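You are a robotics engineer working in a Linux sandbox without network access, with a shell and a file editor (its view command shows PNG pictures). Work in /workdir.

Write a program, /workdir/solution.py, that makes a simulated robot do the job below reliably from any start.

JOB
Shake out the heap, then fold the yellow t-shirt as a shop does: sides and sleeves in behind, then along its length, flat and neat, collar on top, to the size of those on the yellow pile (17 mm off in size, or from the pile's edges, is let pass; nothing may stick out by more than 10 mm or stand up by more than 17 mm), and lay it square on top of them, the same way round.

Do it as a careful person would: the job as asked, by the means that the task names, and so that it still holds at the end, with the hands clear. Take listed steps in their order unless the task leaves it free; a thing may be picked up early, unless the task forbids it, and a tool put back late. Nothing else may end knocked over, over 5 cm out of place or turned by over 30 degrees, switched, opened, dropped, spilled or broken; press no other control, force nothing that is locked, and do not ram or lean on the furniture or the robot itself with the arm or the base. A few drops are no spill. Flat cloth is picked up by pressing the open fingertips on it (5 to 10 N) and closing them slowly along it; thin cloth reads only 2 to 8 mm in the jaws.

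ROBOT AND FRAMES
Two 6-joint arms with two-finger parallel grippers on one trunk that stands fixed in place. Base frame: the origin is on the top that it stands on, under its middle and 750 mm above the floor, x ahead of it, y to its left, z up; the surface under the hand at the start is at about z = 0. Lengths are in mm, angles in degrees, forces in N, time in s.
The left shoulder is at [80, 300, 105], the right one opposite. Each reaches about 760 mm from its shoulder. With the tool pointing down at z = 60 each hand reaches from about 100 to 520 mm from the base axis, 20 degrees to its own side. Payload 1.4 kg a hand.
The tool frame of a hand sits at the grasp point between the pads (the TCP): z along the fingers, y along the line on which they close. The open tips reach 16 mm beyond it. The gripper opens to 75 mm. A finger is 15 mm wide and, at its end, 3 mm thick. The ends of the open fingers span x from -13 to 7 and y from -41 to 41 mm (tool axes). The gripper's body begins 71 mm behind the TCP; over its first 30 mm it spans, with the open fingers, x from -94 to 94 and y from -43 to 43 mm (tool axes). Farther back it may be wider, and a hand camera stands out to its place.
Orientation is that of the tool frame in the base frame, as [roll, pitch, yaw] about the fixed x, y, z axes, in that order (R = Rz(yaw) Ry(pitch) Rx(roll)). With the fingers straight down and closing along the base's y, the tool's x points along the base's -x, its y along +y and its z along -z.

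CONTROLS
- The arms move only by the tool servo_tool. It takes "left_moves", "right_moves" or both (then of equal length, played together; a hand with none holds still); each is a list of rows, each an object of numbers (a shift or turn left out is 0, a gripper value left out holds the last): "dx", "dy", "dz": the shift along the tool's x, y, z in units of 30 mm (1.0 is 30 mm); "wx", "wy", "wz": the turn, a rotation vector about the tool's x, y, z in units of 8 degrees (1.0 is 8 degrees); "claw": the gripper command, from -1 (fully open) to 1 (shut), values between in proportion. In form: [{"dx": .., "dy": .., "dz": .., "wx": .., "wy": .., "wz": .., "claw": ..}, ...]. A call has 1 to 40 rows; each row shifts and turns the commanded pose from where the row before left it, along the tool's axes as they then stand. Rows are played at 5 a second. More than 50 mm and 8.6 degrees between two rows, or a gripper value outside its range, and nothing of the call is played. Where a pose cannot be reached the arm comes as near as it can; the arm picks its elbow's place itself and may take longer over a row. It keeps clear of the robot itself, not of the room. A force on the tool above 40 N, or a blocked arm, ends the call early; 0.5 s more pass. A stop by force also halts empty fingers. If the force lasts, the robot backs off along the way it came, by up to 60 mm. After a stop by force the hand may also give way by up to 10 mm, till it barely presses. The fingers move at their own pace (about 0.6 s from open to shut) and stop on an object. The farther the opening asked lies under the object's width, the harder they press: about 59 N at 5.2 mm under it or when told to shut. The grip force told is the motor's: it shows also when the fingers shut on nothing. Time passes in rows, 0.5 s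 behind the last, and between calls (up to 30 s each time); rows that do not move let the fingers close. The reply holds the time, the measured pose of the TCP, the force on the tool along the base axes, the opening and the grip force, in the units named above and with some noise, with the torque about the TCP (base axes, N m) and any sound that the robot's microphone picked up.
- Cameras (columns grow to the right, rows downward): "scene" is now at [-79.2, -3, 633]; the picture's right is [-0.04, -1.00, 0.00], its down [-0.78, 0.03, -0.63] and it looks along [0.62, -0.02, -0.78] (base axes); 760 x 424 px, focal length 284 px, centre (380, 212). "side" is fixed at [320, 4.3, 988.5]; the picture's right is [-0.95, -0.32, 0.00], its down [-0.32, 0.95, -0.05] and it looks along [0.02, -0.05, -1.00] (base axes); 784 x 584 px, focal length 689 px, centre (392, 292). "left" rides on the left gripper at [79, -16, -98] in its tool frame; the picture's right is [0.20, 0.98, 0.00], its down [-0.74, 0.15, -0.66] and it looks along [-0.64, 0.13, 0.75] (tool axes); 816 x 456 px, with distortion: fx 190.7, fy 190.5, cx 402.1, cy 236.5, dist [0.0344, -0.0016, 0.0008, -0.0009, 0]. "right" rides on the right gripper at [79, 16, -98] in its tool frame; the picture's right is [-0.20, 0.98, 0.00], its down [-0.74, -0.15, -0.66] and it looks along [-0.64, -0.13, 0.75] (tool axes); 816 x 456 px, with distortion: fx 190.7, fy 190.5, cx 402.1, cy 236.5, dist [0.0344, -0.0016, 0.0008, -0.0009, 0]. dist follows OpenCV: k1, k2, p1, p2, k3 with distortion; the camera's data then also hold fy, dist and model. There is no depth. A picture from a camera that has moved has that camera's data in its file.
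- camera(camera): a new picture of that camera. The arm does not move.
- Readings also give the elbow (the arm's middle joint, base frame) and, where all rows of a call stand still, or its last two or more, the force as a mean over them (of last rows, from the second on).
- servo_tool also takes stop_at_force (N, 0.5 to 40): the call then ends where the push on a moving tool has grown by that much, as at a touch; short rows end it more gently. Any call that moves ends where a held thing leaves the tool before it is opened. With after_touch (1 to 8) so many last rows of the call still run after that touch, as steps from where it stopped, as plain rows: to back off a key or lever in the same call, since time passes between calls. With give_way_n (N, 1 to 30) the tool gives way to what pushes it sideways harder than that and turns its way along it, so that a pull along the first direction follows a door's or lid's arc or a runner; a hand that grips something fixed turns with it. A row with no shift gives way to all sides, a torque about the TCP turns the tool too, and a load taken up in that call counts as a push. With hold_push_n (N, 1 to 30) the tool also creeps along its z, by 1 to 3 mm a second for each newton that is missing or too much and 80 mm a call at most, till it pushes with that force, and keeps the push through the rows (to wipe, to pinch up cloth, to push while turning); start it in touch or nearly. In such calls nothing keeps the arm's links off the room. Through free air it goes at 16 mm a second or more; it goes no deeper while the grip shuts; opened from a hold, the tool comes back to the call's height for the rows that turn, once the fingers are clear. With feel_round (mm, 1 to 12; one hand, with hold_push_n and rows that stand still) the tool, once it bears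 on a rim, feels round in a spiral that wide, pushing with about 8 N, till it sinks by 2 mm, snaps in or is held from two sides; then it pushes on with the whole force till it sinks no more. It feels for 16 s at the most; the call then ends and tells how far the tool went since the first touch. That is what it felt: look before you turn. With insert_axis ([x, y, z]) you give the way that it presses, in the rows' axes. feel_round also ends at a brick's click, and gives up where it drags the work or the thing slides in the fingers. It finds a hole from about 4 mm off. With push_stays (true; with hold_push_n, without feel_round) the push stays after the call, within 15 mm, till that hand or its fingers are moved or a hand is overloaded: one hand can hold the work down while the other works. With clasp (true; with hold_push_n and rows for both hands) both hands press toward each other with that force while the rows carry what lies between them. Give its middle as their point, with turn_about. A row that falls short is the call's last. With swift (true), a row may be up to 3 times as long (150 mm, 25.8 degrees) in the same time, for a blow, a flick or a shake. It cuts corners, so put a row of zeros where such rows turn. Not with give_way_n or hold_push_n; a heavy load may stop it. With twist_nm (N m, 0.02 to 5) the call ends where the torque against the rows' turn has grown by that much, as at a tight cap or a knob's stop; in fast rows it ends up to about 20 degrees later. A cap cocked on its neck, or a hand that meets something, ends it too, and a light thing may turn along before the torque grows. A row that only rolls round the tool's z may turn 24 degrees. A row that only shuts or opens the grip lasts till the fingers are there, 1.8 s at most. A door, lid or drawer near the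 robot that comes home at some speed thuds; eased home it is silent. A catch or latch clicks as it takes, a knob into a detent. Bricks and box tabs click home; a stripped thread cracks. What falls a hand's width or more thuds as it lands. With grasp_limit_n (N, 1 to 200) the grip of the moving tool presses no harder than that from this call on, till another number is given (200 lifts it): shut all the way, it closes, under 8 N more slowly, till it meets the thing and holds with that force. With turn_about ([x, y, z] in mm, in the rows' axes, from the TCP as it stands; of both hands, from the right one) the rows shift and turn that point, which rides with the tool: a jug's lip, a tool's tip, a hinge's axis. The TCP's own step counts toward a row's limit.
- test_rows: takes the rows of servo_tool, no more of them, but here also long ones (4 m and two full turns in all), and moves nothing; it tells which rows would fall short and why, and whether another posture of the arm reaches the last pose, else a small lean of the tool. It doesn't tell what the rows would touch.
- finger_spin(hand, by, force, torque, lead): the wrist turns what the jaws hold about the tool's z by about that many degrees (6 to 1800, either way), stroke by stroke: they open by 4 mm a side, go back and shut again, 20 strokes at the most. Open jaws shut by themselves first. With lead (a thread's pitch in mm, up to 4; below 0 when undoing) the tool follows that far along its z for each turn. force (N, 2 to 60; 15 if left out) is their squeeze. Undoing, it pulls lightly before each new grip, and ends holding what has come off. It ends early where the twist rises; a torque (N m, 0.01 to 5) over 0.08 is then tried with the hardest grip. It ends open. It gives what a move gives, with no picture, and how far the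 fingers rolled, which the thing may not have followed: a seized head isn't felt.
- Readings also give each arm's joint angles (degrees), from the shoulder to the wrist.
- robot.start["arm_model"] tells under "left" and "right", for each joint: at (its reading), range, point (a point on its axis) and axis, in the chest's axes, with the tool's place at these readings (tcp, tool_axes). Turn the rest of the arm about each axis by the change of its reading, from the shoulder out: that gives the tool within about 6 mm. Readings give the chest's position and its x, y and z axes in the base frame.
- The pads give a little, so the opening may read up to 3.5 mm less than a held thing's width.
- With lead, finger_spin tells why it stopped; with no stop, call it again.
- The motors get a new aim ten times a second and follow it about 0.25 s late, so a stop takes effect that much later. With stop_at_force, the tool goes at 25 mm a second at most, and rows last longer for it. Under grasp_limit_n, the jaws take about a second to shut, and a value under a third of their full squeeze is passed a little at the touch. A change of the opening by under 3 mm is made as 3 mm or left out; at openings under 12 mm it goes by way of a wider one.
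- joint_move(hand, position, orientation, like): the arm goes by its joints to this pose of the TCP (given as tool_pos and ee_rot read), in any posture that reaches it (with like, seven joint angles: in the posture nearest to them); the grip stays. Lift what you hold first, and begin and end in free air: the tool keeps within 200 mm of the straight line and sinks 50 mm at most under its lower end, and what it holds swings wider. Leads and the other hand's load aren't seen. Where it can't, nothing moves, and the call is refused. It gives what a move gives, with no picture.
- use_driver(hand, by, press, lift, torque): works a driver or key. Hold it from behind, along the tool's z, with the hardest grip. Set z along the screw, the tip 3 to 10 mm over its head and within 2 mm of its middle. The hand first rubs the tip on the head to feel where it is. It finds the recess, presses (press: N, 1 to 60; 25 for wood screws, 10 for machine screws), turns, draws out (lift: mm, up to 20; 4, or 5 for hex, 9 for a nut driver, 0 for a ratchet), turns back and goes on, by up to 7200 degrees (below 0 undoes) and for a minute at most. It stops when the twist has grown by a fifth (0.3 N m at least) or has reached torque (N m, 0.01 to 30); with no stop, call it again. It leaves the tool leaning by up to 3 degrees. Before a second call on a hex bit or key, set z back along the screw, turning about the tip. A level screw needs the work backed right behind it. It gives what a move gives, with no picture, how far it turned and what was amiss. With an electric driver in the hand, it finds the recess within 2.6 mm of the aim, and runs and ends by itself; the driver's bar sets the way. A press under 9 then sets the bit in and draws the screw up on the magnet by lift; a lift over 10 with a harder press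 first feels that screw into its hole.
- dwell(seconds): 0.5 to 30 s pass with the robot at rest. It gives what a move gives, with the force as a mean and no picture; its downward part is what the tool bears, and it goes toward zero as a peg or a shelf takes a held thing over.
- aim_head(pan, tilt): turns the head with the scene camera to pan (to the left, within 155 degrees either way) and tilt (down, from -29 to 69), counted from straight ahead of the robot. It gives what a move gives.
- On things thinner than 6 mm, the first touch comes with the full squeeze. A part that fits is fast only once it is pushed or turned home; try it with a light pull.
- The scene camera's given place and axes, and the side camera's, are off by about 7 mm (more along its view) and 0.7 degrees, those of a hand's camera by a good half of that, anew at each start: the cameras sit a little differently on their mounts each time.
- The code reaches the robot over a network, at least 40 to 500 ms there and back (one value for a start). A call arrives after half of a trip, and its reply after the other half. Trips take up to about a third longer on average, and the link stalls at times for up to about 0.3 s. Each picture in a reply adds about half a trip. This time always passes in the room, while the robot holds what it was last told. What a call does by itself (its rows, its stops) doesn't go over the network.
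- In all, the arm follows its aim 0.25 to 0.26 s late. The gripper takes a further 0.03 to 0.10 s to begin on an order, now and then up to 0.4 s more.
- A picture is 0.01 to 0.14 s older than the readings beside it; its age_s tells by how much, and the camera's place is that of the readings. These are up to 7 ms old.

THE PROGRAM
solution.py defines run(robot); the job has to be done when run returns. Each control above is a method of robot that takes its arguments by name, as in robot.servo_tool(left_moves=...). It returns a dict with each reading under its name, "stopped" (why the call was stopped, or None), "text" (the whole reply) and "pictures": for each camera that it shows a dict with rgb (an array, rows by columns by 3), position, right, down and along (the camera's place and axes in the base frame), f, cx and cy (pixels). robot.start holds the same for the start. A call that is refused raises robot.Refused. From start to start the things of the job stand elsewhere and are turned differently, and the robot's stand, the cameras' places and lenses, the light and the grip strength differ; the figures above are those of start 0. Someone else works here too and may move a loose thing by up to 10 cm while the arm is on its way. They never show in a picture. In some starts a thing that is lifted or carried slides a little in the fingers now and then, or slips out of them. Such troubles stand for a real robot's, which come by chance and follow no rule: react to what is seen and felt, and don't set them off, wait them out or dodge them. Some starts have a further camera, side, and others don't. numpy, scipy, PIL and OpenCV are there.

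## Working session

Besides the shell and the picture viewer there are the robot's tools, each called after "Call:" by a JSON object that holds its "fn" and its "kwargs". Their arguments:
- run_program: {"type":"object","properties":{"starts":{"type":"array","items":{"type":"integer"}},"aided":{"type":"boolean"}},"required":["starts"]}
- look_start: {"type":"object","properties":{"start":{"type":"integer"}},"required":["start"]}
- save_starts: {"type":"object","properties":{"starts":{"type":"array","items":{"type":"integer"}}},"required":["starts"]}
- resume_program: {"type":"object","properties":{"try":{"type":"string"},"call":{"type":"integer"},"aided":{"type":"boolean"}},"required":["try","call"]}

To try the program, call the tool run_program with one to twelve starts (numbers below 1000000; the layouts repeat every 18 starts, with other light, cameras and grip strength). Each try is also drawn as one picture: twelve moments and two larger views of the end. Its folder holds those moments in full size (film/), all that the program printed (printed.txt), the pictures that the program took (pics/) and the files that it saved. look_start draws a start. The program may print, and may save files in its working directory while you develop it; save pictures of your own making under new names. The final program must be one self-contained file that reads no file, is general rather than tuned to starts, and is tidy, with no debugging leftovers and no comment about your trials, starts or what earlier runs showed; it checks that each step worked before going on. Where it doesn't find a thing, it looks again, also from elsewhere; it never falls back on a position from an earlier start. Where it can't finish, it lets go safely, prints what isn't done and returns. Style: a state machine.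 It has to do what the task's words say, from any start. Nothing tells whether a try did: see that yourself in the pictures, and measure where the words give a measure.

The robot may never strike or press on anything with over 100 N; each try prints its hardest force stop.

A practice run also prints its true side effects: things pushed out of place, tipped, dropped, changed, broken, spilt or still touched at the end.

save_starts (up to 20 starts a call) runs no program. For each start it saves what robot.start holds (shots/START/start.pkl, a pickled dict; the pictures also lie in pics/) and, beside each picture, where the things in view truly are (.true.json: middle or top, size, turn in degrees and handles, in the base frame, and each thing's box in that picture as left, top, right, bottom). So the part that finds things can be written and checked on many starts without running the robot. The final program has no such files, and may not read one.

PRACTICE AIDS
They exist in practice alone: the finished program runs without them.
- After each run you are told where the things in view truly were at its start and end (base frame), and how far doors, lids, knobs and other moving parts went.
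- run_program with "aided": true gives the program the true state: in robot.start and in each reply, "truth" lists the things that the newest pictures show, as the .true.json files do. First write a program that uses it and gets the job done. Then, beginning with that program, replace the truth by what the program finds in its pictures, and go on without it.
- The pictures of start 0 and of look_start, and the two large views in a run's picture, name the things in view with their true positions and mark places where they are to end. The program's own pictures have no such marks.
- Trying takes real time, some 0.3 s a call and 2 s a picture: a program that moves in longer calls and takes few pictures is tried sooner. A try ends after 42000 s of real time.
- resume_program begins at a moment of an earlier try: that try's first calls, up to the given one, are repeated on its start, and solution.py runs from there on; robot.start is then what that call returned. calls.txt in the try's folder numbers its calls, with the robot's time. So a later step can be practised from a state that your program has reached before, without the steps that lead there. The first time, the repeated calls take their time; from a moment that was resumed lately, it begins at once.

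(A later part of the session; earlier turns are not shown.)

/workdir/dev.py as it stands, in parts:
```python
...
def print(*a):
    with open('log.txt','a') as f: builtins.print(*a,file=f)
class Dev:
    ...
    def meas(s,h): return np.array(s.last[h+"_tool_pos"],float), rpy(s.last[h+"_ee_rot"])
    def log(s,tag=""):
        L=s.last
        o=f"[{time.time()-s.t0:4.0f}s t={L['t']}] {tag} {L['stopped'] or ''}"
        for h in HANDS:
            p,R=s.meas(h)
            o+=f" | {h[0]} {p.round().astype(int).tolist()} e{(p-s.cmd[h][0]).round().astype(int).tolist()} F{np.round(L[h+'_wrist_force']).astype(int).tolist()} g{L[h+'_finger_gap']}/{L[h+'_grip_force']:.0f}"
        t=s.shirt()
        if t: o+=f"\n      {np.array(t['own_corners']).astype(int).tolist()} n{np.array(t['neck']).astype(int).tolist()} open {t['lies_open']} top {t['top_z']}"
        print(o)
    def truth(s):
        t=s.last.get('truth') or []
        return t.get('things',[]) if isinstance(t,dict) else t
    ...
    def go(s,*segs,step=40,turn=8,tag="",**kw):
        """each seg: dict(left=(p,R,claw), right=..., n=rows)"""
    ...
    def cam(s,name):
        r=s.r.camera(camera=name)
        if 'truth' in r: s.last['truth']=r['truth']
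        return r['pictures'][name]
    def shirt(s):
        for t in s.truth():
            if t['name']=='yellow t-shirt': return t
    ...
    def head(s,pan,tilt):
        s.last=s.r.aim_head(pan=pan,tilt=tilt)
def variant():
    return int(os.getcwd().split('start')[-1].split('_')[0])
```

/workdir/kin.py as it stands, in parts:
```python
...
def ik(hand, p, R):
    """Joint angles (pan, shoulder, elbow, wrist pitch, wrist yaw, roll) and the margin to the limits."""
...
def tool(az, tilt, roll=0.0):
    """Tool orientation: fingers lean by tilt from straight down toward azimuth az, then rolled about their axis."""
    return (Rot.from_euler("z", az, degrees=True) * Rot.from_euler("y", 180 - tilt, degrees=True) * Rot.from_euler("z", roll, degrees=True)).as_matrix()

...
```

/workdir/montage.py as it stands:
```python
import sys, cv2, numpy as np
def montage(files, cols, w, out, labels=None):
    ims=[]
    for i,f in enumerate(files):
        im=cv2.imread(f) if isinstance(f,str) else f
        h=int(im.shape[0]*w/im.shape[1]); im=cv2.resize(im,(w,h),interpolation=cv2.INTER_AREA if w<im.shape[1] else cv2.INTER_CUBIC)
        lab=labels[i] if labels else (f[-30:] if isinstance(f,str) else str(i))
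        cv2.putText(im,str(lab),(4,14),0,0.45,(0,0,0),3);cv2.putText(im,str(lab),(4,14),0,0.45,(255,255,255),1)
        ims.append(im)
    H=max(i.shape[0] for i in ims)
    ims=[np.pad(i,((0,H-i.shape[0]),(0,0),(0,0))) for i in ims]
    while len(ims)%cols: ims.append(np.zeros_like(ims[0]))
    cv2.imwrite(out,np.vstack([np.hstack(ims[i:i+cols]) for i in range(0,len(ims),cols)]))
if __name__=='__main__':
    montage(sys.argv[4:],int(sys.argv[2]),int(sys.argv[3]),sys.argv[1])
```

View /workdir/v/a.png

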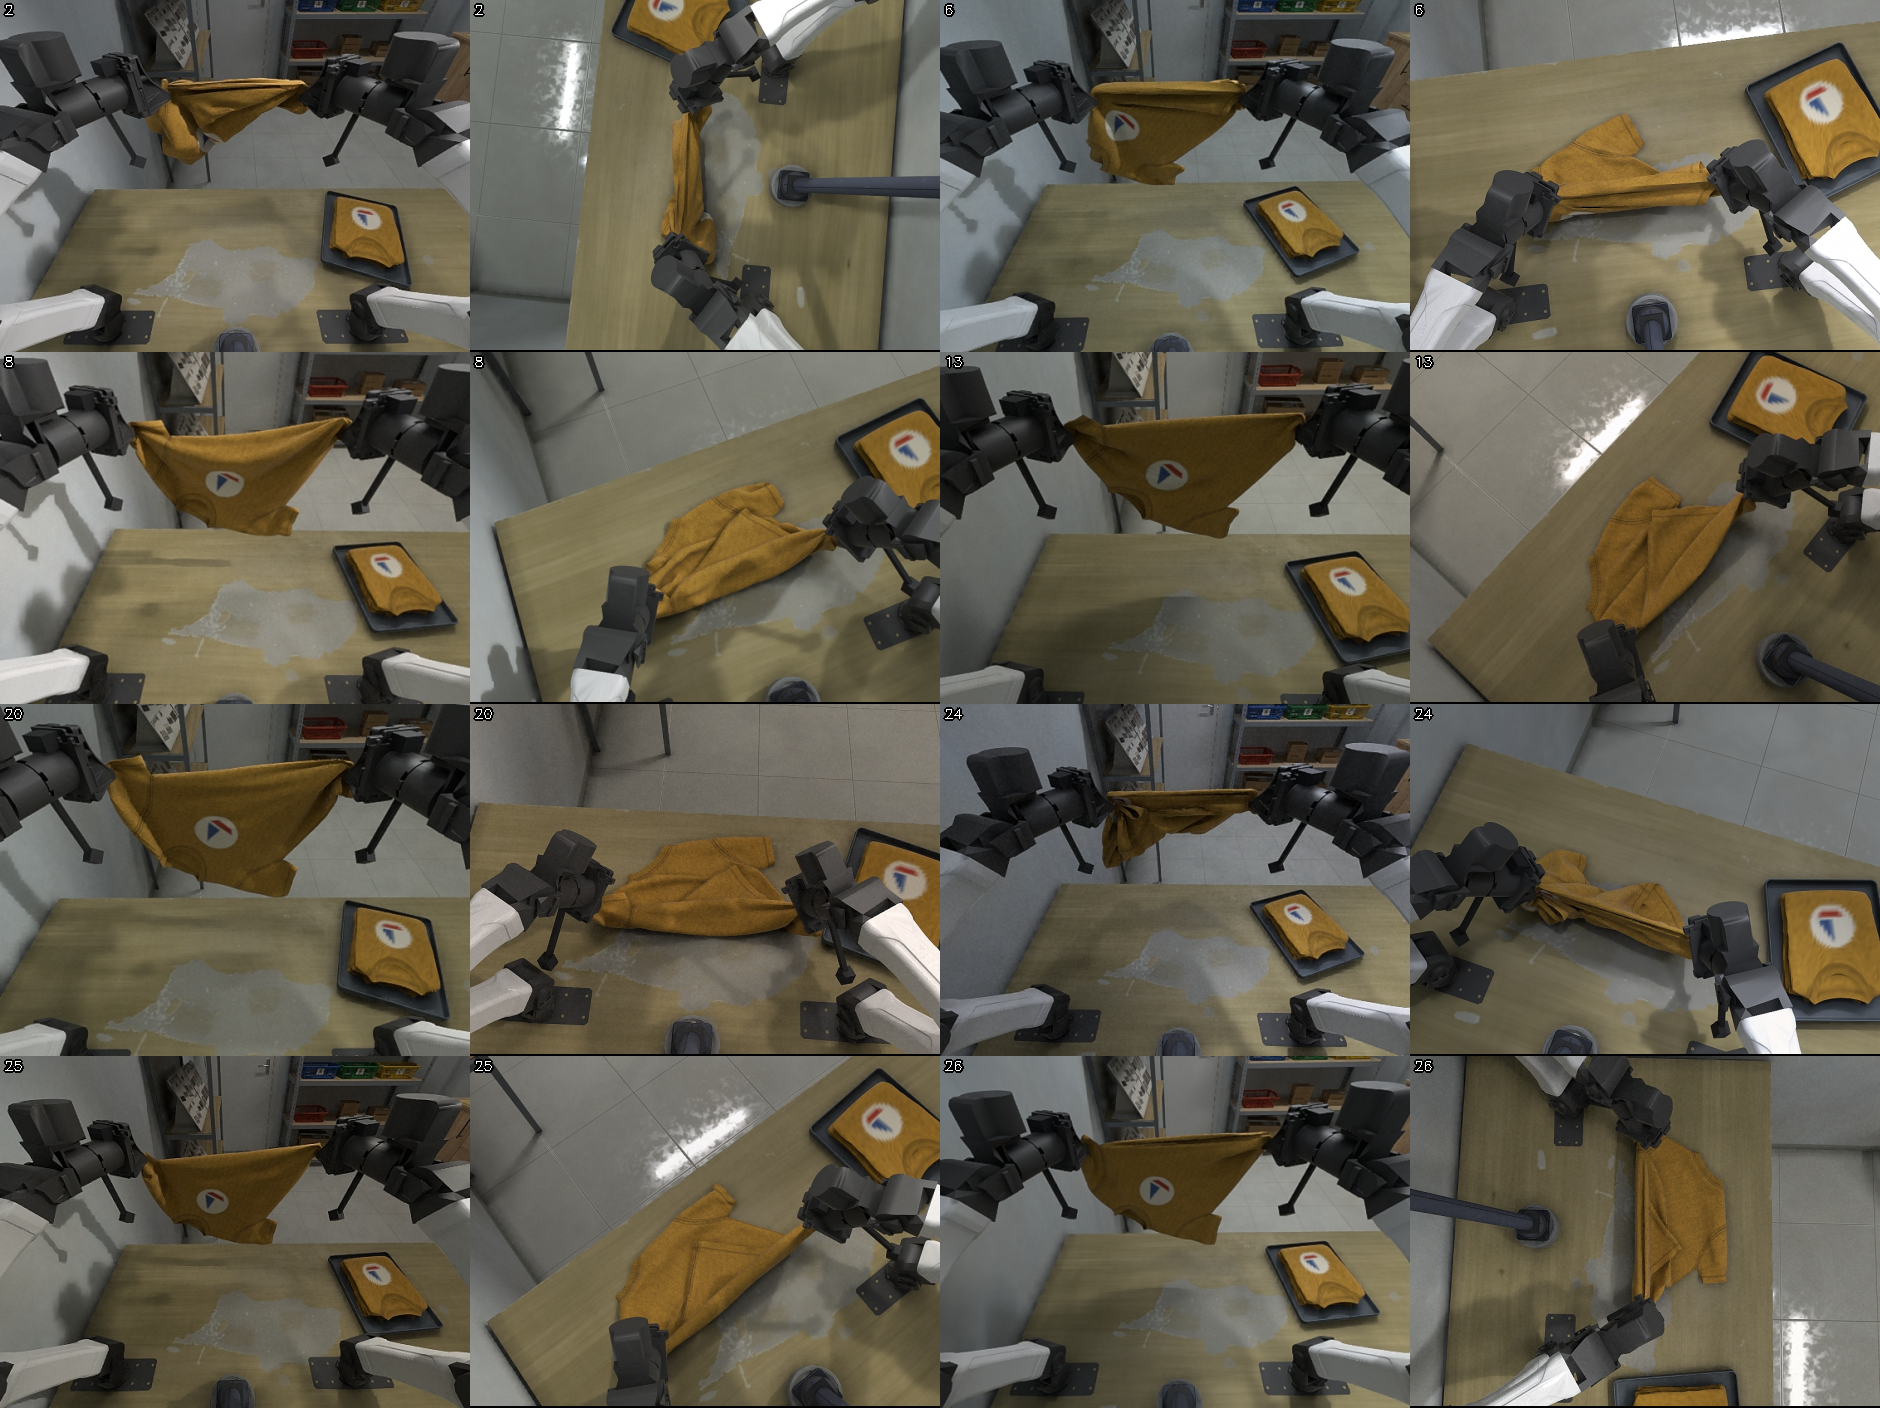

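```bash
cd /workdir; cat > vis.py <<'EOF'
import numpy as np, cv2, json, glob
def load(f):
    p=json.load(open(f[:-4]+'.json')); p={k:(np.array(v) if isinstance(v,list) else v) for k,v in p.items()}
    p['rgb']=cv2.imread(f)[:,:,::-1].copy(); return p
def project(p,P):
    d=np.asarray(P,float)-p['position']; z=d@p['along']; z=np.where(z>1,z,np.nan)
    x=d@p['right']/z; y=d@p['down']/z
    if 'dist' in p:
        k1,k2,p1,p2,k3=p['dist']; r2=x*x+y*y; s=1+k1*r2+k2*r2*r2
        s=np.where(r2<9,s,np.nan)
        x,y=x*s+2*p1*x*y+p2*(r2+2*x*x), y*s+p1*(r2+2*y*y)+2*p2*x*y
    return np.stack([p['cx']+p['f']*x,p['cy']+p.get('fy',p['f'])*y],-1)
def top(p,x=(0,600),y=(-400,400),z=0,s=1.0,grid=True,marks=()):
    X,Y=np.meshgrid(np.arange(x[1],x[0],-s),np.arange(y[1],y[0],-s),indexing='ij')
    uv=np.nan_to_num(project(p,np.stack([X,Y,np.full_like(X,z,dtype=float)],-1)),nan=-100).astype(np.float32)
    im=cv2.remap(p['rgb'][:,:,::-1],uv[...,0],uv[...,1],cv2.INTER_CUBIC)
    if grid:
        for gx in range(int(np.ceil(x[0]/100))*100,x[1]+1,100):
            for gy in range(int(np.ceil(y[0]/100))*100,y[1]+1,100):
                cv2.drawMarker(im,(int((y[1]-gy)/s),int((x[1]-gx)/s)),(255,255,255) if gy else (255,255,0),0,7)
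    for m in marks: cv2.circle(im,(int((y[1]-m[1])/s),int((x[1]-m[0])/s)),3,(255,0,255),-1)
    return im
EOF
python3 - <<'EOF'
from vis import *
from montage import montage
ims=[]
for s in (8,13,20,26):
    sd=sorted(glob.glob(f'runs/005_start{s}/pics/*_side.png'))
    ims.append(top(load(sd[3]),(150,550),(-300,300),3,0.667))
montage(ims,2,900,'v/a.png')
ims=[]
for s in range(18):
    ims.append(top(load(f'shots/{s}/pics/000_scene.png'),(-100,750),(-700,850),0,3.3))
montage(ims,4,470,'v/b.png')
EOF
```

```text
(no output)
```

View /workdir/v/a.png

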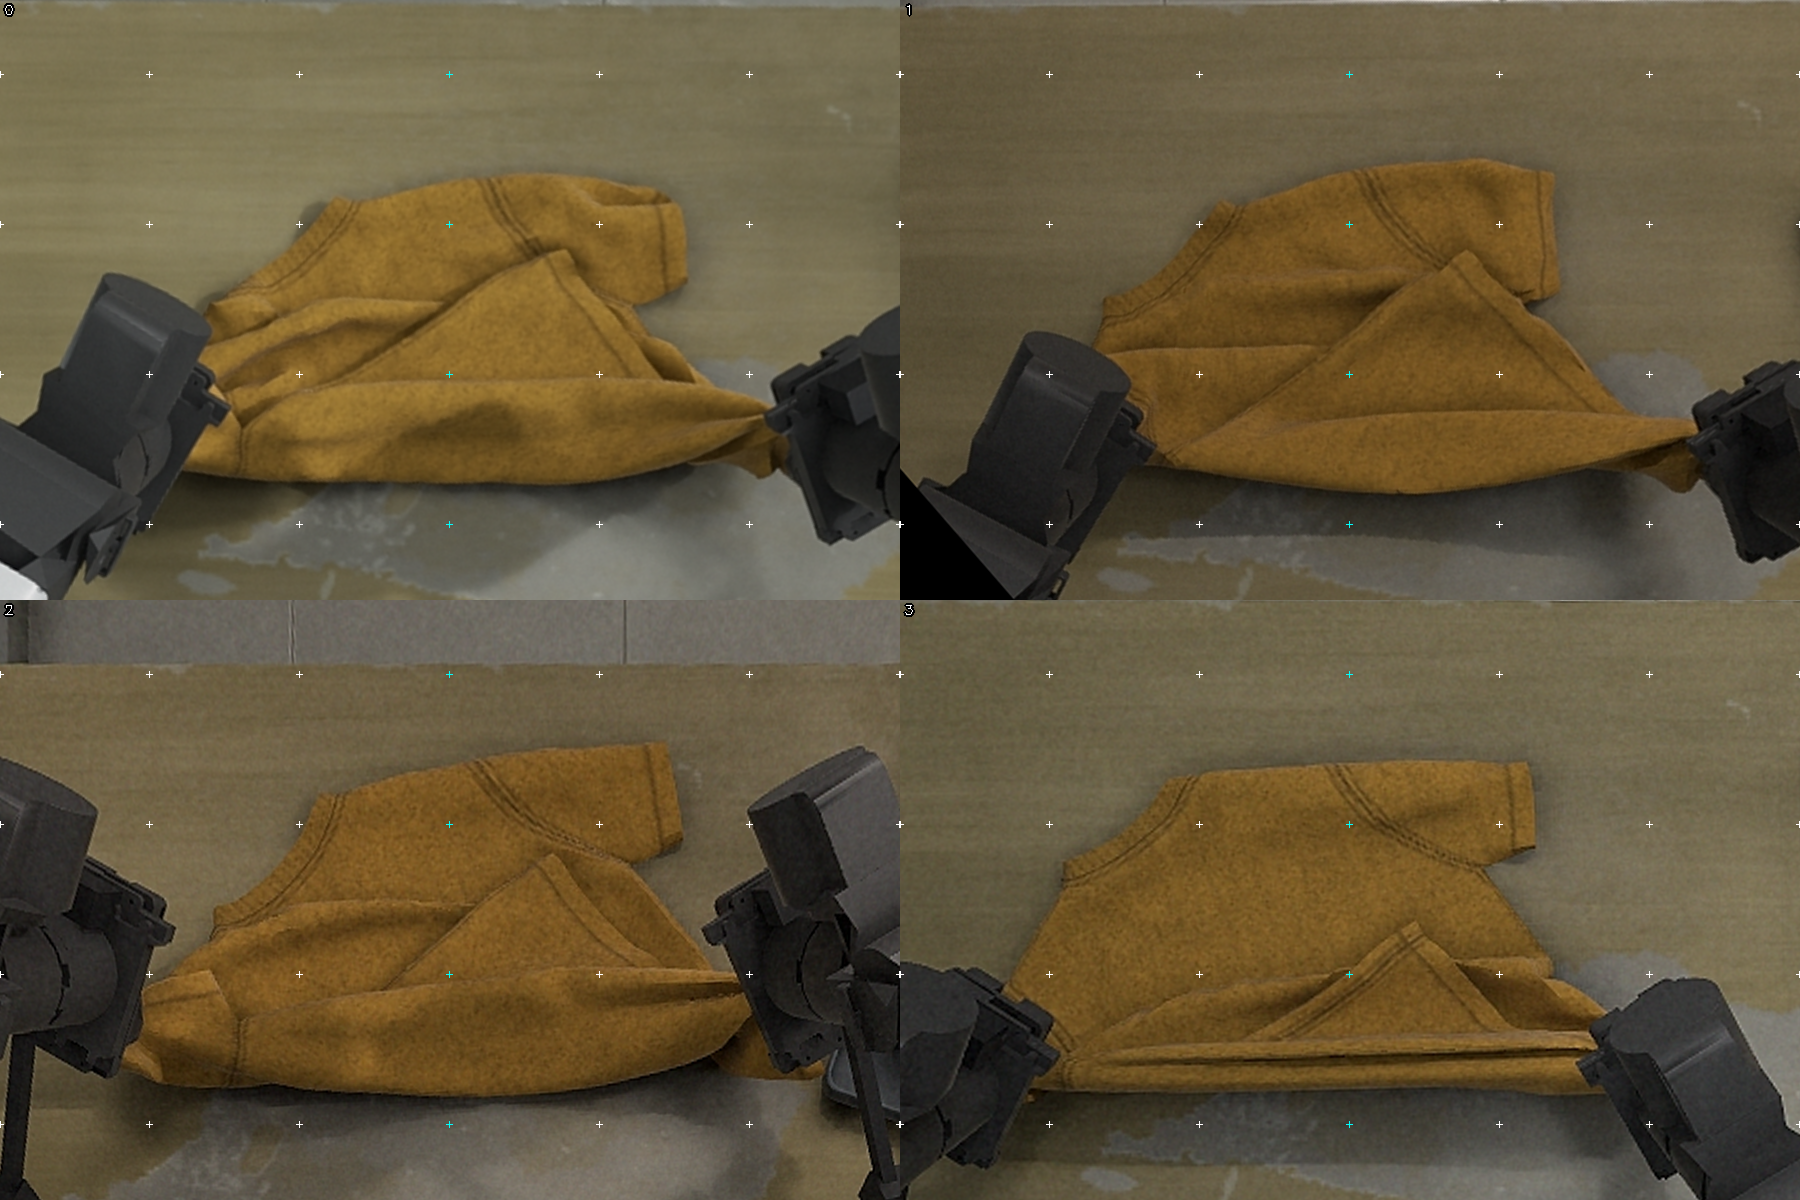

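View /workdir/v/b.png

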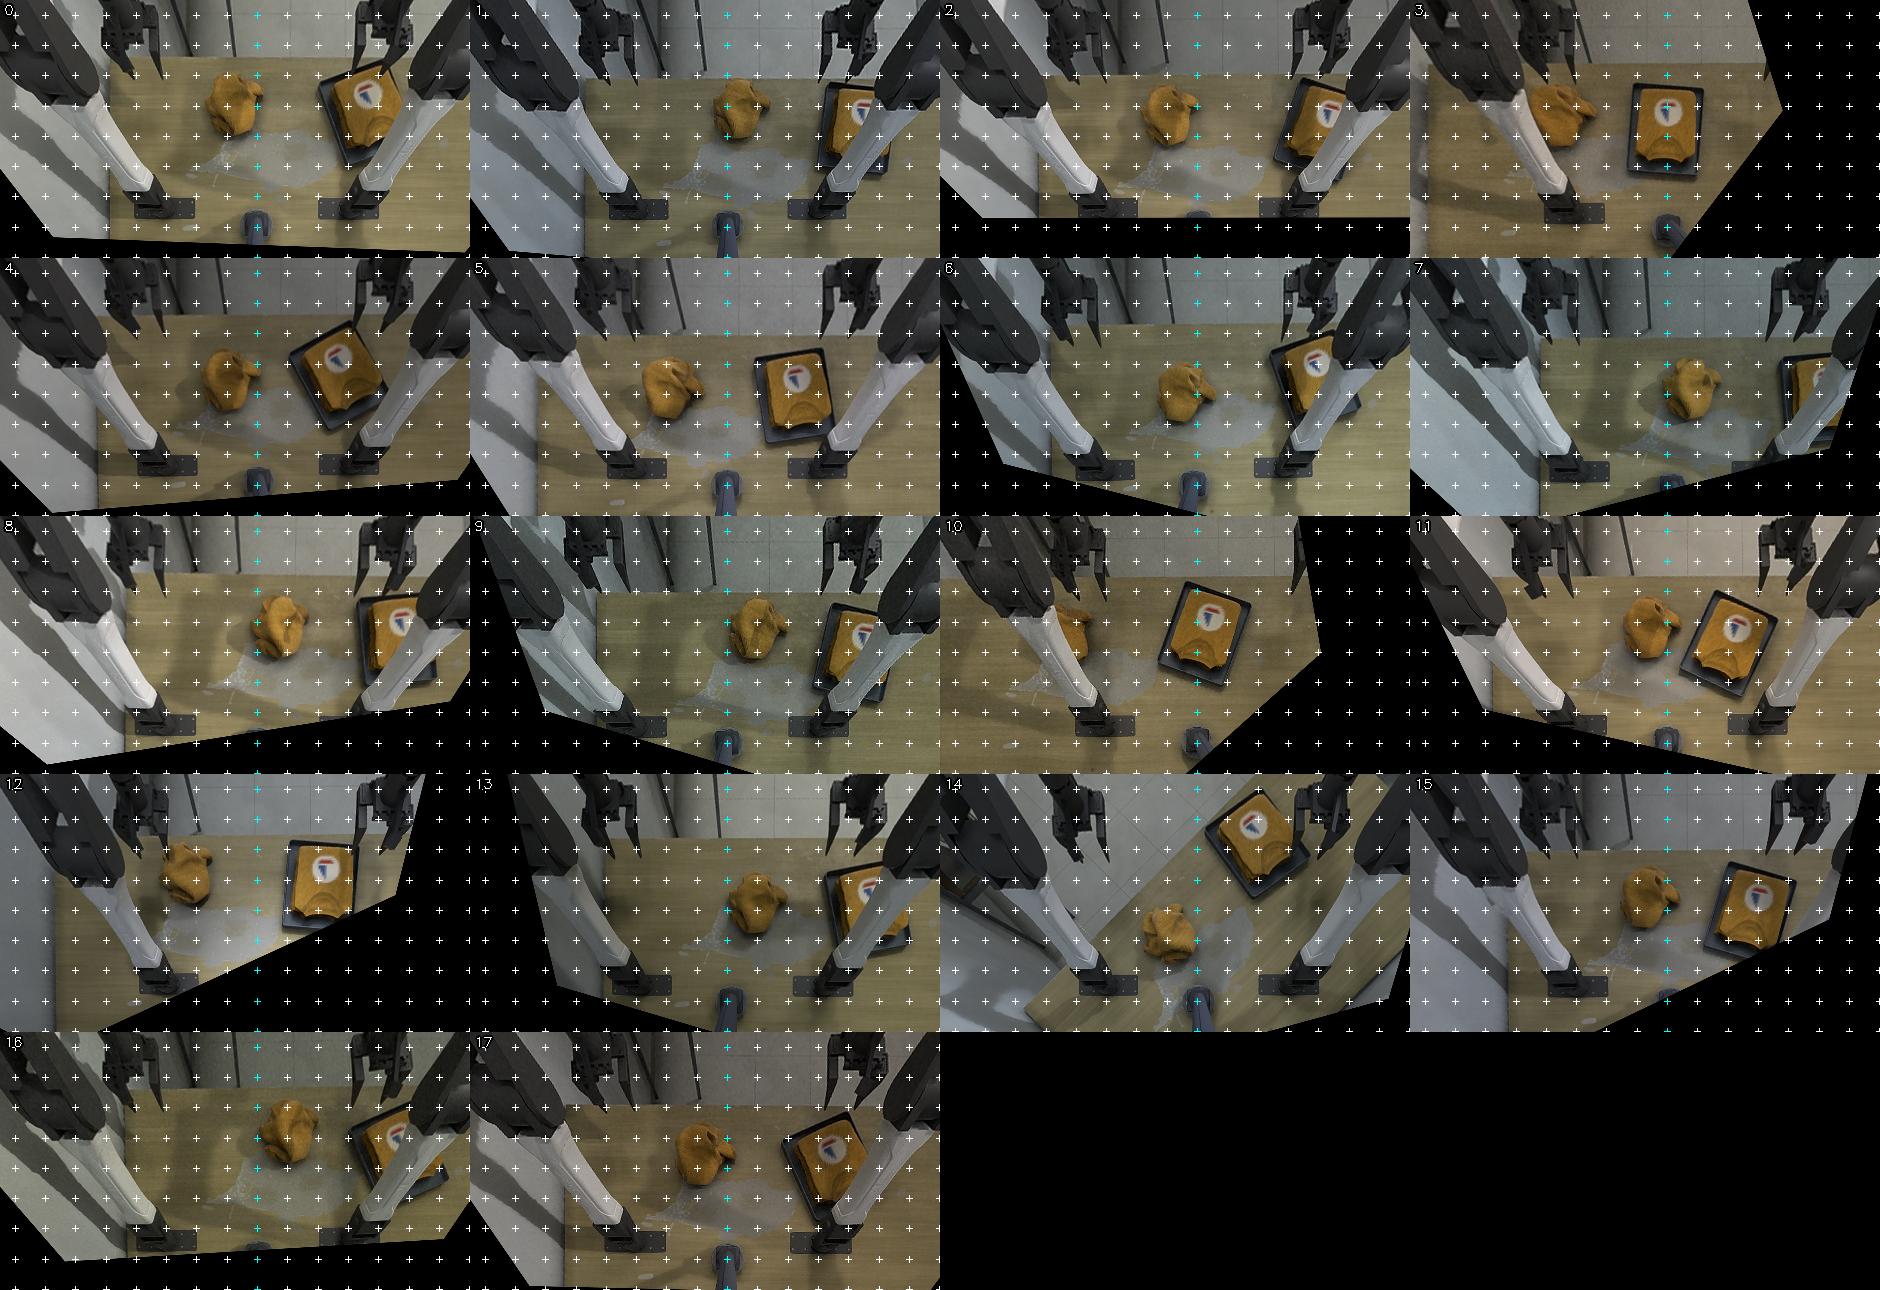

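```bash
cd /workdir; python3 - <<'EOF'
s=open('dev.py').read()
s=s.replace('''        t=s.shirt()
        if t: o+=''','''        ex=[l for l in L['text'].split('\\n') if not l.startswith(('t:','left_','right_','chest','head pan','left joints allow','right joints allow'))]
        if ex: o+="\\n   >> "+" / ".join(ex)[:500]
        t=s.shirt()
        if t: o+=''')
open('dev.py','w').write(s)
EOF
cat > solution.py <<'EOF'
import sys, os
sys.path.insert(0,'/workdir')
from dev import *
def run(robot):
    d=Dev(robot); v=variant()
    def test(h,p,R):
        p0,R0=d.cmd[h]; dd=R0.T@(np.array(p)-p0)/30; w=np.degrees(Rot.from_matrix(R0.T@R).as_rotvec())/8
        t0=time.time()
        r=robot.test_rows(**{h+"_moves":[dict(dx=dd[0],dy=dd[1],dz=dd[2],wx=w[0],wy=w[1],wz=w[2])]})
        print(h,p,round(ik(h,p,R)[1]),round(time.time()-t0,1),list(r.keys()),r['text'][:400].replace('\n',' / '))
    if v==3:
        test('left',[200,205,50],tool(-34,20))
        test('left',[200,205,50],tool(56,0))
        test('left',[20,150,20],tool(-180,0))
        test('left',[80,40,20],tool(-90,0))
        test('left',[90,-160,20],tool(-90,15))
        test('left',[380,-200,120],tool(-55,50))
        test('left',[396,297,-30],tool(0,0))
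    def tray(): return [t for t in d.truth() if t['name']=='stock tray'][0]
    T=tray(); a=T['yaw']-90; c=np.array(T['centre'][:2]); u=np.array([np.sin(np.radians(a)),-np.cos(np.radians(a))])
    g=c+u*112; print(T)
    R=tool(a,25 if v==14 else 5)
    d.go(dict(left=([300,400,200],tool(20,30)),right=([*g,110],tool(a,30 if v==14 else 15),0.35)),tag='over')
    d.cam('right'); d.head(-20,55); d.cam('scene')
    d.go(dict(right=([*g,50],R)),dict(right=([*g,24],),n=3),tag='down')
    d.cam('right')
    d.go(dict(right=(None,None,1),n=1),grasp_limit_n=30,tag='grip')
    goal=np.array([300,-560])
    d.go(dict(right=([*goal,26],tool(0,5))),step=20,tag='slide'); d.cam('scene'); d.cam('right'); print(d.truth())
    d.go(dict(right=([*g,26],R)),step=20,tag='back')
    d.go(dict(right=(None,None,0.35),n=1),dict(right=([*g,110],tool(a,30 if v==14 else 15))),tag='up'); d.cam('scene'); print(d.truth())
EOF
```

```text
(no output)
```

Call:
{"fn": "run_program", "kwargs": {"starts": [3,10,14], "aided": true}}

```text
start 3: the program ran to its end; ended at 21 s after 20 calls; force stops 0; side effects: none; picture: runs/006_start3/film.png
truly, at the start (base frame, mm): yellow t-shirt middle [360.0, 333.0, 33.0], its own corners (two of the hem, then the upper outer ends) [[378.0, 351.0, 1.0], [363.0, 301.0, 2.0], [384.0, 245.0, 1.0], [317.0, 387.0, 1.0]], the middle of its top edge [359.0, 307.0, 69.0], 18% lying open; folded yellow t-shirt middle [322.0, 1.0, 35.0], turned 86.0 degrees; folded yellow t-shirt middle [322.0, 10.0, 14.0], turned 84.0 degrees; stock tray middle [323.0, 4.0, 11.0], turned 85.0 degrees
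truly, at the end (base frame, mm): yellow t-shirt middle [360.0, 334.0, 33.0], its own corners (two of the hem, then the upper outer ends) [[378.0, 351.0, 1.0], [363.0, 301.0, 2.0], [384.0, 245.0, 1.0], [317.0, 387.0, 1.0]], the middle of its top edge [359.0, 307.0, 69.0], 18% lying open; folded yellow t-shirt middle [314.0, -3.0, 35.0], turned 88.0 degrees; folded yellow t-shirt middle [313.0, 5.0, 14.0], turned 86.0 degrees; stock tray middle [314.0, -1.0, 11.0], turned 87.0 degrees

start 10: the program ran to its end; ended at 24 s after 13 calls; force stops 0; side effects: none; picture: runs/006_start10/film.png
truly, at the start (base frame, mm): yellow t-shirt middle [346.0, 422.0, 33.0], its own corners (two of the hem, then the upper outer ends) [[352.0, 446.0, 1.0], [364.0, 396.0, 2.0], [410.0, 357.0, 1.0], [282.0, 447.0, 1.0]], the middle of its top edge [358.0, 399.0, 69.0], 18% lying open; folded yellow t-shirt middle [351.0, -31.0, 35.0], turned 71.0 degrees; folded yellow t-shirt middle [353.0, -27.0, 14.0], turned 69.0 degrees; stock tray middle [352.0, -28.0, 11.0], turned 70.0 degrees
truly, at the end (base frame, mm): yellow t-shirt middle [346.0, 422.0, 33.0], its own corners (two of the hem, then the upper outer ends) [[352.0, 446.0, 1.0], [364.0, 396.0, 2.0], [410.0, 357.0, 1.0], [282.0, 447.0, 1.0]], the middle of its top edge [358.0, 399.0, 69.0], 18% lying open; folded yellow t-shirt middle [345.0, -29.0, 35.0], turned 74.0 degrees; folded yellow t-shirt middle [347.0, -23.0, 14.0], turned 72.0 degrees; stock tray middle [346.0, -28.0, 11.0], turned 73.0 degrees

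start 14: the program ran to its end; ended at 20 s after 13 calls; force stops 0; side effects: none; picture: runs/006_start14/film.png
truly, at the start (base frame, mm): yellow t-shirt middle [216.0, 92.0, 33.0], its own corners (two of the hem, then the upper outer ends) [[210.0, 117.0, 1.0], [246.0, 79.0, 2.0], [305.0, 69.0, 1.0], [148.0, 82.0, 1.0]], the middle of its top edge [239.0, 78.0, 69.0], 18% lying open; folded yellow t-shirt middle [516.0, -195.0, 35.0], turned 126.0 degrees; folded yellow t-shirt middle [508.0, -186.0, 14.0], turned 125.0 degrees; stock tray middle [514.0, -193.0, 11.0], turned 126.0 degrees
truly, at the end (base frame, mm): yellow t-shirt middle [216.0, 92.0, 33.0], its own corners (two of the hem, then the upper outer ends) [[210.0, 117.0, 1.0], [246.0, 79.0, 2.0], [305.0, 69.0, 1.0], [148.0, 82.0, 1.0]], the middle of its top edge [239.0, 78.0, 69.0], 18% lying open; folded yellow t-shirt middle [507.0, -199.0, 35.0], turned 126.0 degrees; folded yellow t-shirt middle [500.0, -192.0, 14.0], turned 124.0 degrees; stock tray middle [507.0, -200.0, 11.0], turned 125.0 degrees
```

```bash
cd /workdir; cat runs/006_start3/log.txt | grep -v '^      \[\[' | sed -e "s/{'name': 'yellow t-shirt[^}]*}//" | cut -c1-700; cat runs/006_start14/log.txt | grep -v '^      \[\[' | sed -e "s/{'name': 'yellow t-shirt[^}]*}//" | cut -c1-500;  python3 montage.py v/a.png 3 600 $(ls runs/006_start3/pics/*.png | grep -v 000_)
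```

```text
left [200, 205, 50] 30 2.7 ['stopped', 'text', 'left hand would fall short', 'truth', 'pictures'] left hand would fall short: row 1 (row 1: the arm would meet the robot's body; short by 35.0 mm and 6.0 degrees; no clear posture reaches the last pose from here; it does with the tool turned by [8.0, 12.0, 0.0] degrees about the base axes)
left [200, 205, 50] 26 1.1 ['stopped', 'text', 'every row is in reach', 'truth', 'pictures'] every row is in reach
left [20, 150, 20] 29 1.0 ['stopped', 'text', 'left hand would fall short', 'truth', 'pictures'] left hand would fall short: row 1 (row 1: the arm would meet the robot's body; short by 194.0 mm and 84.0 degrees; no clear posture reaches the last pose from here; it does with the tool turned by [11.0, -11.0, 0.0] degrees about the base axes)
left [80, 40, 20] 36 1.2 ['stopped', 'text', 'left hand would fall short', 'truth', 'pictures'] left hand would fall short: row 1 (row 1: the arm would meet the robot's body; short by 25.0 mm and 5.0 degrees; no clear posture reaches the last pose from here)
left [90, -160, 20] 33 1.0 ['stopped', 'text', 'left hand would fall short', 'truth', 'pictures'] left hand would fall short: row 1 (row 1: the arm would meet the robot's body; short by 14.0 mm and 2.0 degrees; no clear posture reaches the last pose from here; it does with the tool turned by [-15.0, 0.0, 0.0] degrees about the base axes)
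left [380, -200, 120] 26 0.7 ['stopped', 'text', 'every row is in reach', 'truth', 'pictures'] every row is in reach
left [396, 297, -30] 40 0.9 ['stopped', 'text', 'every row is in reach', 'truth', 'pictures'] every row is in reach
{'name': 'stock tray', 'centre': [323.0, 4.0, 11.0], 'size': [230.0, 280.0, 22.0], 'yaw': 85.0, 'tilt': 0, 'foot_top_z': [0.0, 22.0]}
[  23s t=2.4] over  | l [299, 400, 201] e[-1, 0, 1] F[2, 1, 2] g75.0/0 | r [312, -108, 110] e[-2, 0, 0] F[3, 1, 0] g24.1/0
[  27s t=6.1] down  | l [299, 400, 200] e[-1, 0, 0] F[1, 1, 1] g75.0/0 | r [313, -107, 26] e[0, 0, 2] F[2, 2, 1] g24.1/0
[  31s t=8.2] grip  | l [299, 400, 200] e[-1, 0, 0] F[2, 0, -1] g75.0/0 | r [314, -103, 25] e[1, 5, 1] F[4, 2, 1] g3.0/32
[  40s t=13.4] slide  | l [299, 400, 200] e[-1, 0, 0] F[0, 1, 1] g75.0/0 | r [306, -560, 26] e[6, 0, 0] F[0, 2, -1] g2.9/30
[, {'name': 'folded yellow t-shirt', 'centre': [304.0, -438.0, 35.0], 'size': [189.0, 229.0, 21.0], 'yaw': 92.0, 'tilt': 0, 'foot_top_z': [25.0, 46.0]}, {'name': 'stock tray', 'centre': [304.0, -436.0, 11.0], 'size': [230.0, 280.0, 22.0], 'yaw': 91.0, 'tilt': 0, 'foot_top_z': [0.0, 22.0]}, {'name': 'folded yellow t-shirt', 'centre': [302.0, -434.0, 14.0], 'size': [189.0, 229.0, 21.0], 'yaw': 90.0, 'tilt': 0, 'foot_top_z': [2.0, 26.0]}]
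[  50s t=18.8] back  | l [299, 400, 200] e[-1, 0, 0] F[1, 0, 0] g75.0/0 | r [307, -105, 27] e[-6, 3, 1] F[-4, -4, -1] g2.9/31
[  52s t=20.4] up  | l [299, 400, 200] e[-1, 0, 0] F[0, 0, 0] g75.0/0 | r [313, -108, 108] e[0, -1, -2] F[4, 2, 2] g23.9/0
[, {'name': 'folded yellow t-shirt', 'centre': [314.0, -3.0, 35.0], 'size': [189.0, 229.0, 21.0], 'yaw': 88.0, 'tilt': 0, 'foot_top_z': [25.0, 46.0]}, {'name': 'folded yellow t-shirt', 'centre': [313.0, 5.0, 14.0], 'size': [189.0, 229.0, 21.0], 'yaw': 86.0, 'tilt': 0, 'foot_top_z': [2.0, 26.0]}, {'name': 'stock tray', 'centre': [314.0, -1.0, 11.0], 'size': [230.0, 280.0, 22.0], 'yaw': 87.0, 'tilt': 0, 'foot_top_z': [0.0, 22.0]}]
{'name': 'stock tray', 'centre': [514.0, -193.0, 11.0], 'size': [230.0, 280.0, 22.0], 'yaw': 126.0, 'tilt': 0, 'foot_top_z': [0.0, 22.0]}
[   1s t=1.9] over  | l [300, 402, 200] e[0, 2, 0] F[0, -1, -1] g75.0/0 | r [581, -282, 113] e[2, 2, 3] F[-10, 1, -2] g23.9/0
[   7s t=6.0] down  | l [299, 402, 200] e[-1, 2, 0] F[0, 0, 0] g75.0/0 | r [585, -284, 30] e[5, 0, 6] F[2, 0, 1] g23.9/0
[  10s t=7.9] grip  | l [299, 402, 200] e[-1, 2, 0] F[0, 0, 0] g75.0/0 | r [582, -284, 26] e[2, 0, 2] F[-9, 1, 0] g2.7/60
[  18s t=12.7] slide  | l [299, 402, 200] e[-1, 2, 0] F[0, 0, 0] g75.0/0 | r [311, -562, 27] e[11, -2, 1] F[0, 2, 0] g2.7/31
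[, {'name': 'folded yellow t-shirt', 'centre': [314.0, -444.0, 35.0], 'size': [189.0, 229.0, 21.0], 'yaw': 91.0, 'tilt': 0, 'foot_top_z': [25.0, 46.0]}, {'name': 'stock tray', 'centre': [314.0, -442.0, 11.0], 'size': [230.0, 280.0, 22.0], 'yaw': 90.0, 'tilt': 0, 'foot_top_z': [0.0, 22.0]}, {'name': 'folded yellow t-shirt', 'centre': [317.0, -439.0, 14.0], 'size': [189.0, 229.0, 21.0], 'yaw': 89.0, 'tilt': 0, 'foot_top_z': [2.0, 26.0]}]
[  29s t=18.1] back  | l [298, 402, 200] e[-2, 2, 0] F[0, 0, 0] g75.0/0 | r [573, -291, 26] e[-7, -7, 0] F[-2, -1, 0] g2.9/31
[  31s t=19.9] up  | l [298, 402, 200] e[-2, 2, 0] F[1, 1, 0] g75.0/0 | r [582, -281, 107] e[2, 3, -3] F[5, 1, 1] g24.8/0
[, {'name': 'folded yellow t-shirt', 'centre': [507.0, -199.0, 35.0], 'size': [189.0, 229.0, 21.0], 'yaw': 126.0, 'tilt': 0, 'foot_top_z': [25.0, 46.0]}, {'name': 'folded yellow t-shirt', 'centre': [500.0, -192.0, 14.0], 'size': [189.0, 229.0, 21.0], 'yaw': 124.0, 'tilt': 0, 'foot_top_z': [2.0, 26.0]}, {'name': 'stock tray', 'centre': [507.0, -200.0, 11.0], 'size': [230.0, 280.0, 22.0], 'yaw': 125.0, 'tilt': 0, 'foot_top_z': [0.0, 22.0]}]
```

View /workdir/v/a.png

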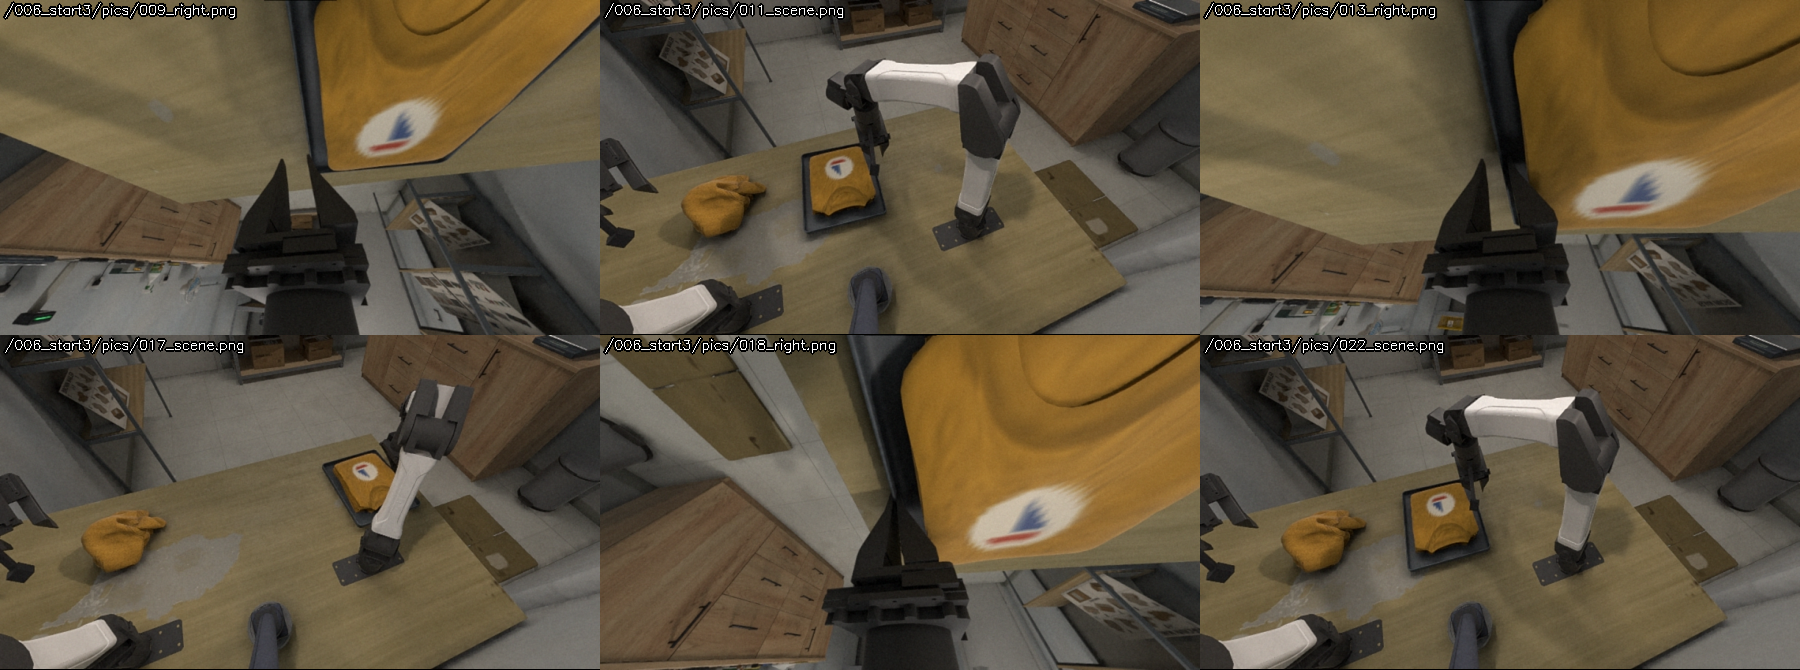

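```bash
cd /workdir; mkdir -p src; cat > src/a_arm.py <<'EOF'
"""Shakes out a heaped t-shirt, folds it as a shop does and lays it on the pile of folded ones."""
import cv2
import numpy as np
from scipy import ndimage, optimize
from scipy.spatial.transform import Rotation

# ------------------------------------------------------------------ geometry

UP = np.array([0.0, 0.0, 1.0])


def unit(v):
    v = np.asarray(v, float)
    return v / np.maximum(np.linalg.norm(v, axis=-1, keepdims=True), 1e-9)


def direction(degrees):
    return np.array([np.cos(np.radians(degrees)), np.sin(np.radians(degrees))])


def bearing(v):
    return float(np.degrees(np.arctan2(v[1], v[0])))


def wrap(degrees):
    return (degrees + 180.0) % 360.0 - 180.0


def at(xy, z):
    return np.array([xy[0], xy[1], z], float)


def turn2(degrees):
    c, s = direction(degrees)
    return np.array([[c, -s], [s, c]])


def rotation(vectors):
    """Rotation matrices for an array of rotation vectors in degrees."""
    vectors = np.asarray(vectors, float)
    return Rotation.from_rotvec(vectors.reshape(-1, 3), degrees=True).as_matrix().reshape(vectors.shape + (3,))


def rotation_vector(matrices):
    return Rotation.from_matrix(matrices).as_rotvec(degrees=True)


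def tool(heading, lean=0.0):
    """Fingers down, closing across the heading, their tips swung toward it by lean."""
    return rotation([0, 0, heading]) @ rotation([0, 180 - lean, 0])


# ------------------------------------------------------------------ the arms

HANDS = ("left", "right")
SIDE = {"left": 1.0, "right": -1.0}
OTHER = {"left": "right", "right": "left"}
UPPER_ARM, FOREARM, FOREARM_BEND, WRIST, HAND, HAND_OFFSET = 264.0, 252.2, 13.8, 74.0, 166.3, 44.0
JOINT_RANGE = np.array([[-148, 148], [-88, 118], [2, 175], [-88, 88], [-88, 88], [-118, 118]], float)
TIP = 16.0
# Balls (x, y, z, radius) that cover the gripper and its camera, in the left tool's frame.
HAND_BALLS = np.array([[-8, 0, -12, 20], [-25, 0, -50, 34], [-44, 22, -88, 34], [-44, -22, -88, 34],
                       [-44, 0, -128, 36], [79, -16, -100, 25], [30, -8, -128, 16]], float)
BALL_RADII = np.concatenate([HAND_BALLS[:, 3], [40, 38, 44, 38, 38, 52, 42, 42]])
WRIST_BALLS = len(HAND_BALLS) + 3


def shoulder(hand):
    return np.array([60.0, 300.0 * SIDE[hand], 105.0])


def solve_arm(hand, pos, rot):
    """For arrays of tool poses: the room left to the joint limits, and the balls that cover the arm."""
    x, z = rot[..., 0], rot[..., 2]
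    base = shoulder(hand)
    wrist = pos - HAND * z - HAND_OFFSET * x
    w = wrist - base
    out = unit(w * [1, 1, 0])
    across = np.stack([-out[..., 1], out[..., 0], out[..., 2]], -1)
    pitch = np.arctan2((z * out).sum(-1), z[..., 2])
    pitch = np.where(pitch < -np.pi / 2, pitch + 2 * np.pi, pitch)
    sin, cos = np.sin(pitch)[..., None], np.cos(pitch)[..., None]
    r = (w * out).sum(-1) - 20.0 - WRIST * sin[..., 0]
    h = w[..., 2] - WRIST * cos[..., 0]
    span = np.hypot(r, h)
    bend = np.arccos(np.clip((span ** 2 - UPPER_ARM ** 2 - FOREARM ** 2) / (2 * UPPER_ARM * FOREARM), -1, 1))
    lift = np.arctan2(r, h) - np.arctan2(FOREARM * np.sin(bend), UPPER_ARM + FOREARM * np.cos(bend))
    unrolled = cos * out - sin * UP
    roll = np.arctan2((np.cross(unrolled, x) * z).sum(-1), (unrolled * x).sum(-1))
    joints = np.degrees(np.stack([np.arctan2(out[..., 1], out[..., 0]), lift, bend, pitch - lift - bend,
                                  np.arcsin(np.clip((z * across).sum(-1), -1, 1)), roll], -1))
    joints += [0, 0, FOREARM_BEND, -FOREARM_BEND, 0, 0]
    slack = np.minimum(joints - JOINT_RANGE[:, 0], JOINT_RANGE[:, 1] - joints).min(-1)
    slack = np.minimum(slack, (UPPER_ARM + FOREARM - span) / 2)
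    root = base + 20.0 * out
    elbow = root + UPPER_ARM * (np.sin(lift)[..., None] * out + np.cos(lift)[..., None] * UP)
    knuckle = wrist - WRIST * (sin * out + cos * UP)
    local = HAND_BALLS[:, :3] * [1, SIDE[hand], 1]
    on_hand = pos[..., None, :] + local @ np.swapaxes(rot, -1, -2)
    on_arm = np.stack([wrist, wrist - 62 * unrolled, knuckle, (2 * knuckle + elbow) / 3, (knuckle + 2 * elbow) / 3,
                       elbow, (2 * elbow + root) / 3, (elbow + 2 * root) / 3], -2)
    return slack, np.concatenate([on_hand, on_arm], -2)


def body_gap(hand, balls):
    """Distance of an arm from the two arm bases, the head's post and its own upper arm."""
    bx, by, bz = balls[..., 0], balls[..., 1], balls[..., 2]
    post = np.hypot(bx + 0.16 * np.maximum(bz - 100, 0), by) - np.where(bz < 170, 48.0, 34.0)
    above = np.maximum(bz - 130, 0) ** 2
    other = np.sqrt((bx - 60) ** 2 + (by + 300 * SIDE[hand]) ** 2 + above) - 60
    own = np.sqrt((bx - 60) ** 2 + (by - 300 * SIDE[hand]) ** 2 + above) - 60
    gap = (np.minimum(post, other) - BALL_RADII).min(-1)
    gap = np.minimum(gap, (own - BALL_RADII)[..., :WRIST_BALLS].min(-1))
    n = len(HAND_BALLS)
    upper = np.linalg.norm(balls[..., 2:n, None, :] - balls[..., None, -3:, :], axis=-1)
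    return np.minimum(gap, (upper - BALL_RADII[2:n, None] - BALL_RADII[-3:]).min((-1, -2)))


def mutual_gap(a, b):
    square = (a * a).sum(-1)[..., :, None] + (b * b).sum(-1)[..., None, :] - 2 * a @ np.swapaxes(b, -1, -2)
    return (np.sqrt(np.maximum(square, 0)) - BALL_RADII[:, None] - BALL_RADII).min((-1, -2))
EOF
cat > solution.py <<'EOF'
import sys, os, re, pickle
sys.path.insert(0,'/workdir')
from dev import *
exec(open('/workdir/src/a_arm.py').read())
def run(robot):
    d=Dev(robot); v=variant(); rng=np.random.default_rng(v); out=[]
    if v>=36:
        tgt=[([330,-60,170],tool(60,35)),([250,0,300],tool(30,70)),([380,50,200],tool(100,40))][(v-36)//18]
        d.go(dict(right=tgt))
    else:
        d.go(dict(left=([330,200,160],tool(-20,25)),right=([330,-400,200],tool(-20,30))))
    p0,R0=d.cmd['left']; pr,Rr=d.meas('right'); other=solve_arm('right',pr,Rr)[1]
    t0=time.time()
    while time.time()-t0<150:
        if v>=36: p=pr+rng.uniform([-200,-100,-120],[200,200,100])
        else: p=rng.uniform([-30,-250,15],[260,330,260])
        R=rotation(np.append(rng.normal(0,18,2),0))@tool(rng.uniform(-200,120),rng.uniform(-10,40))
        f=np.linspace(0,1,60); rv=rotation_vector(R0.T@R)
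        P=p0+f[:,None]*(p-p0); RR=R0@rotation(f[:,None]*rv)
        sl,b=solve_arm('left',P,RR)
        g=np.minimum(body_gap('left',b),mutual_gap(b,other))
        if sl.min()<4 or g.min()>25 or g.min()<-60: continue
        dd=R0.T@(p-p0)/30; w=rv/8
        r=robot.test_rows(left_moves=[dict(dx=dd[0],dy=dd[1],dz=dd[2],wx=w[0],wy=w[1],wz=w[2])])
        out.append((P,RR,other,r['text']))
    pickle.dump(out,open('probe.pkl','wb'))
EOF
```

```text
(no output)
```

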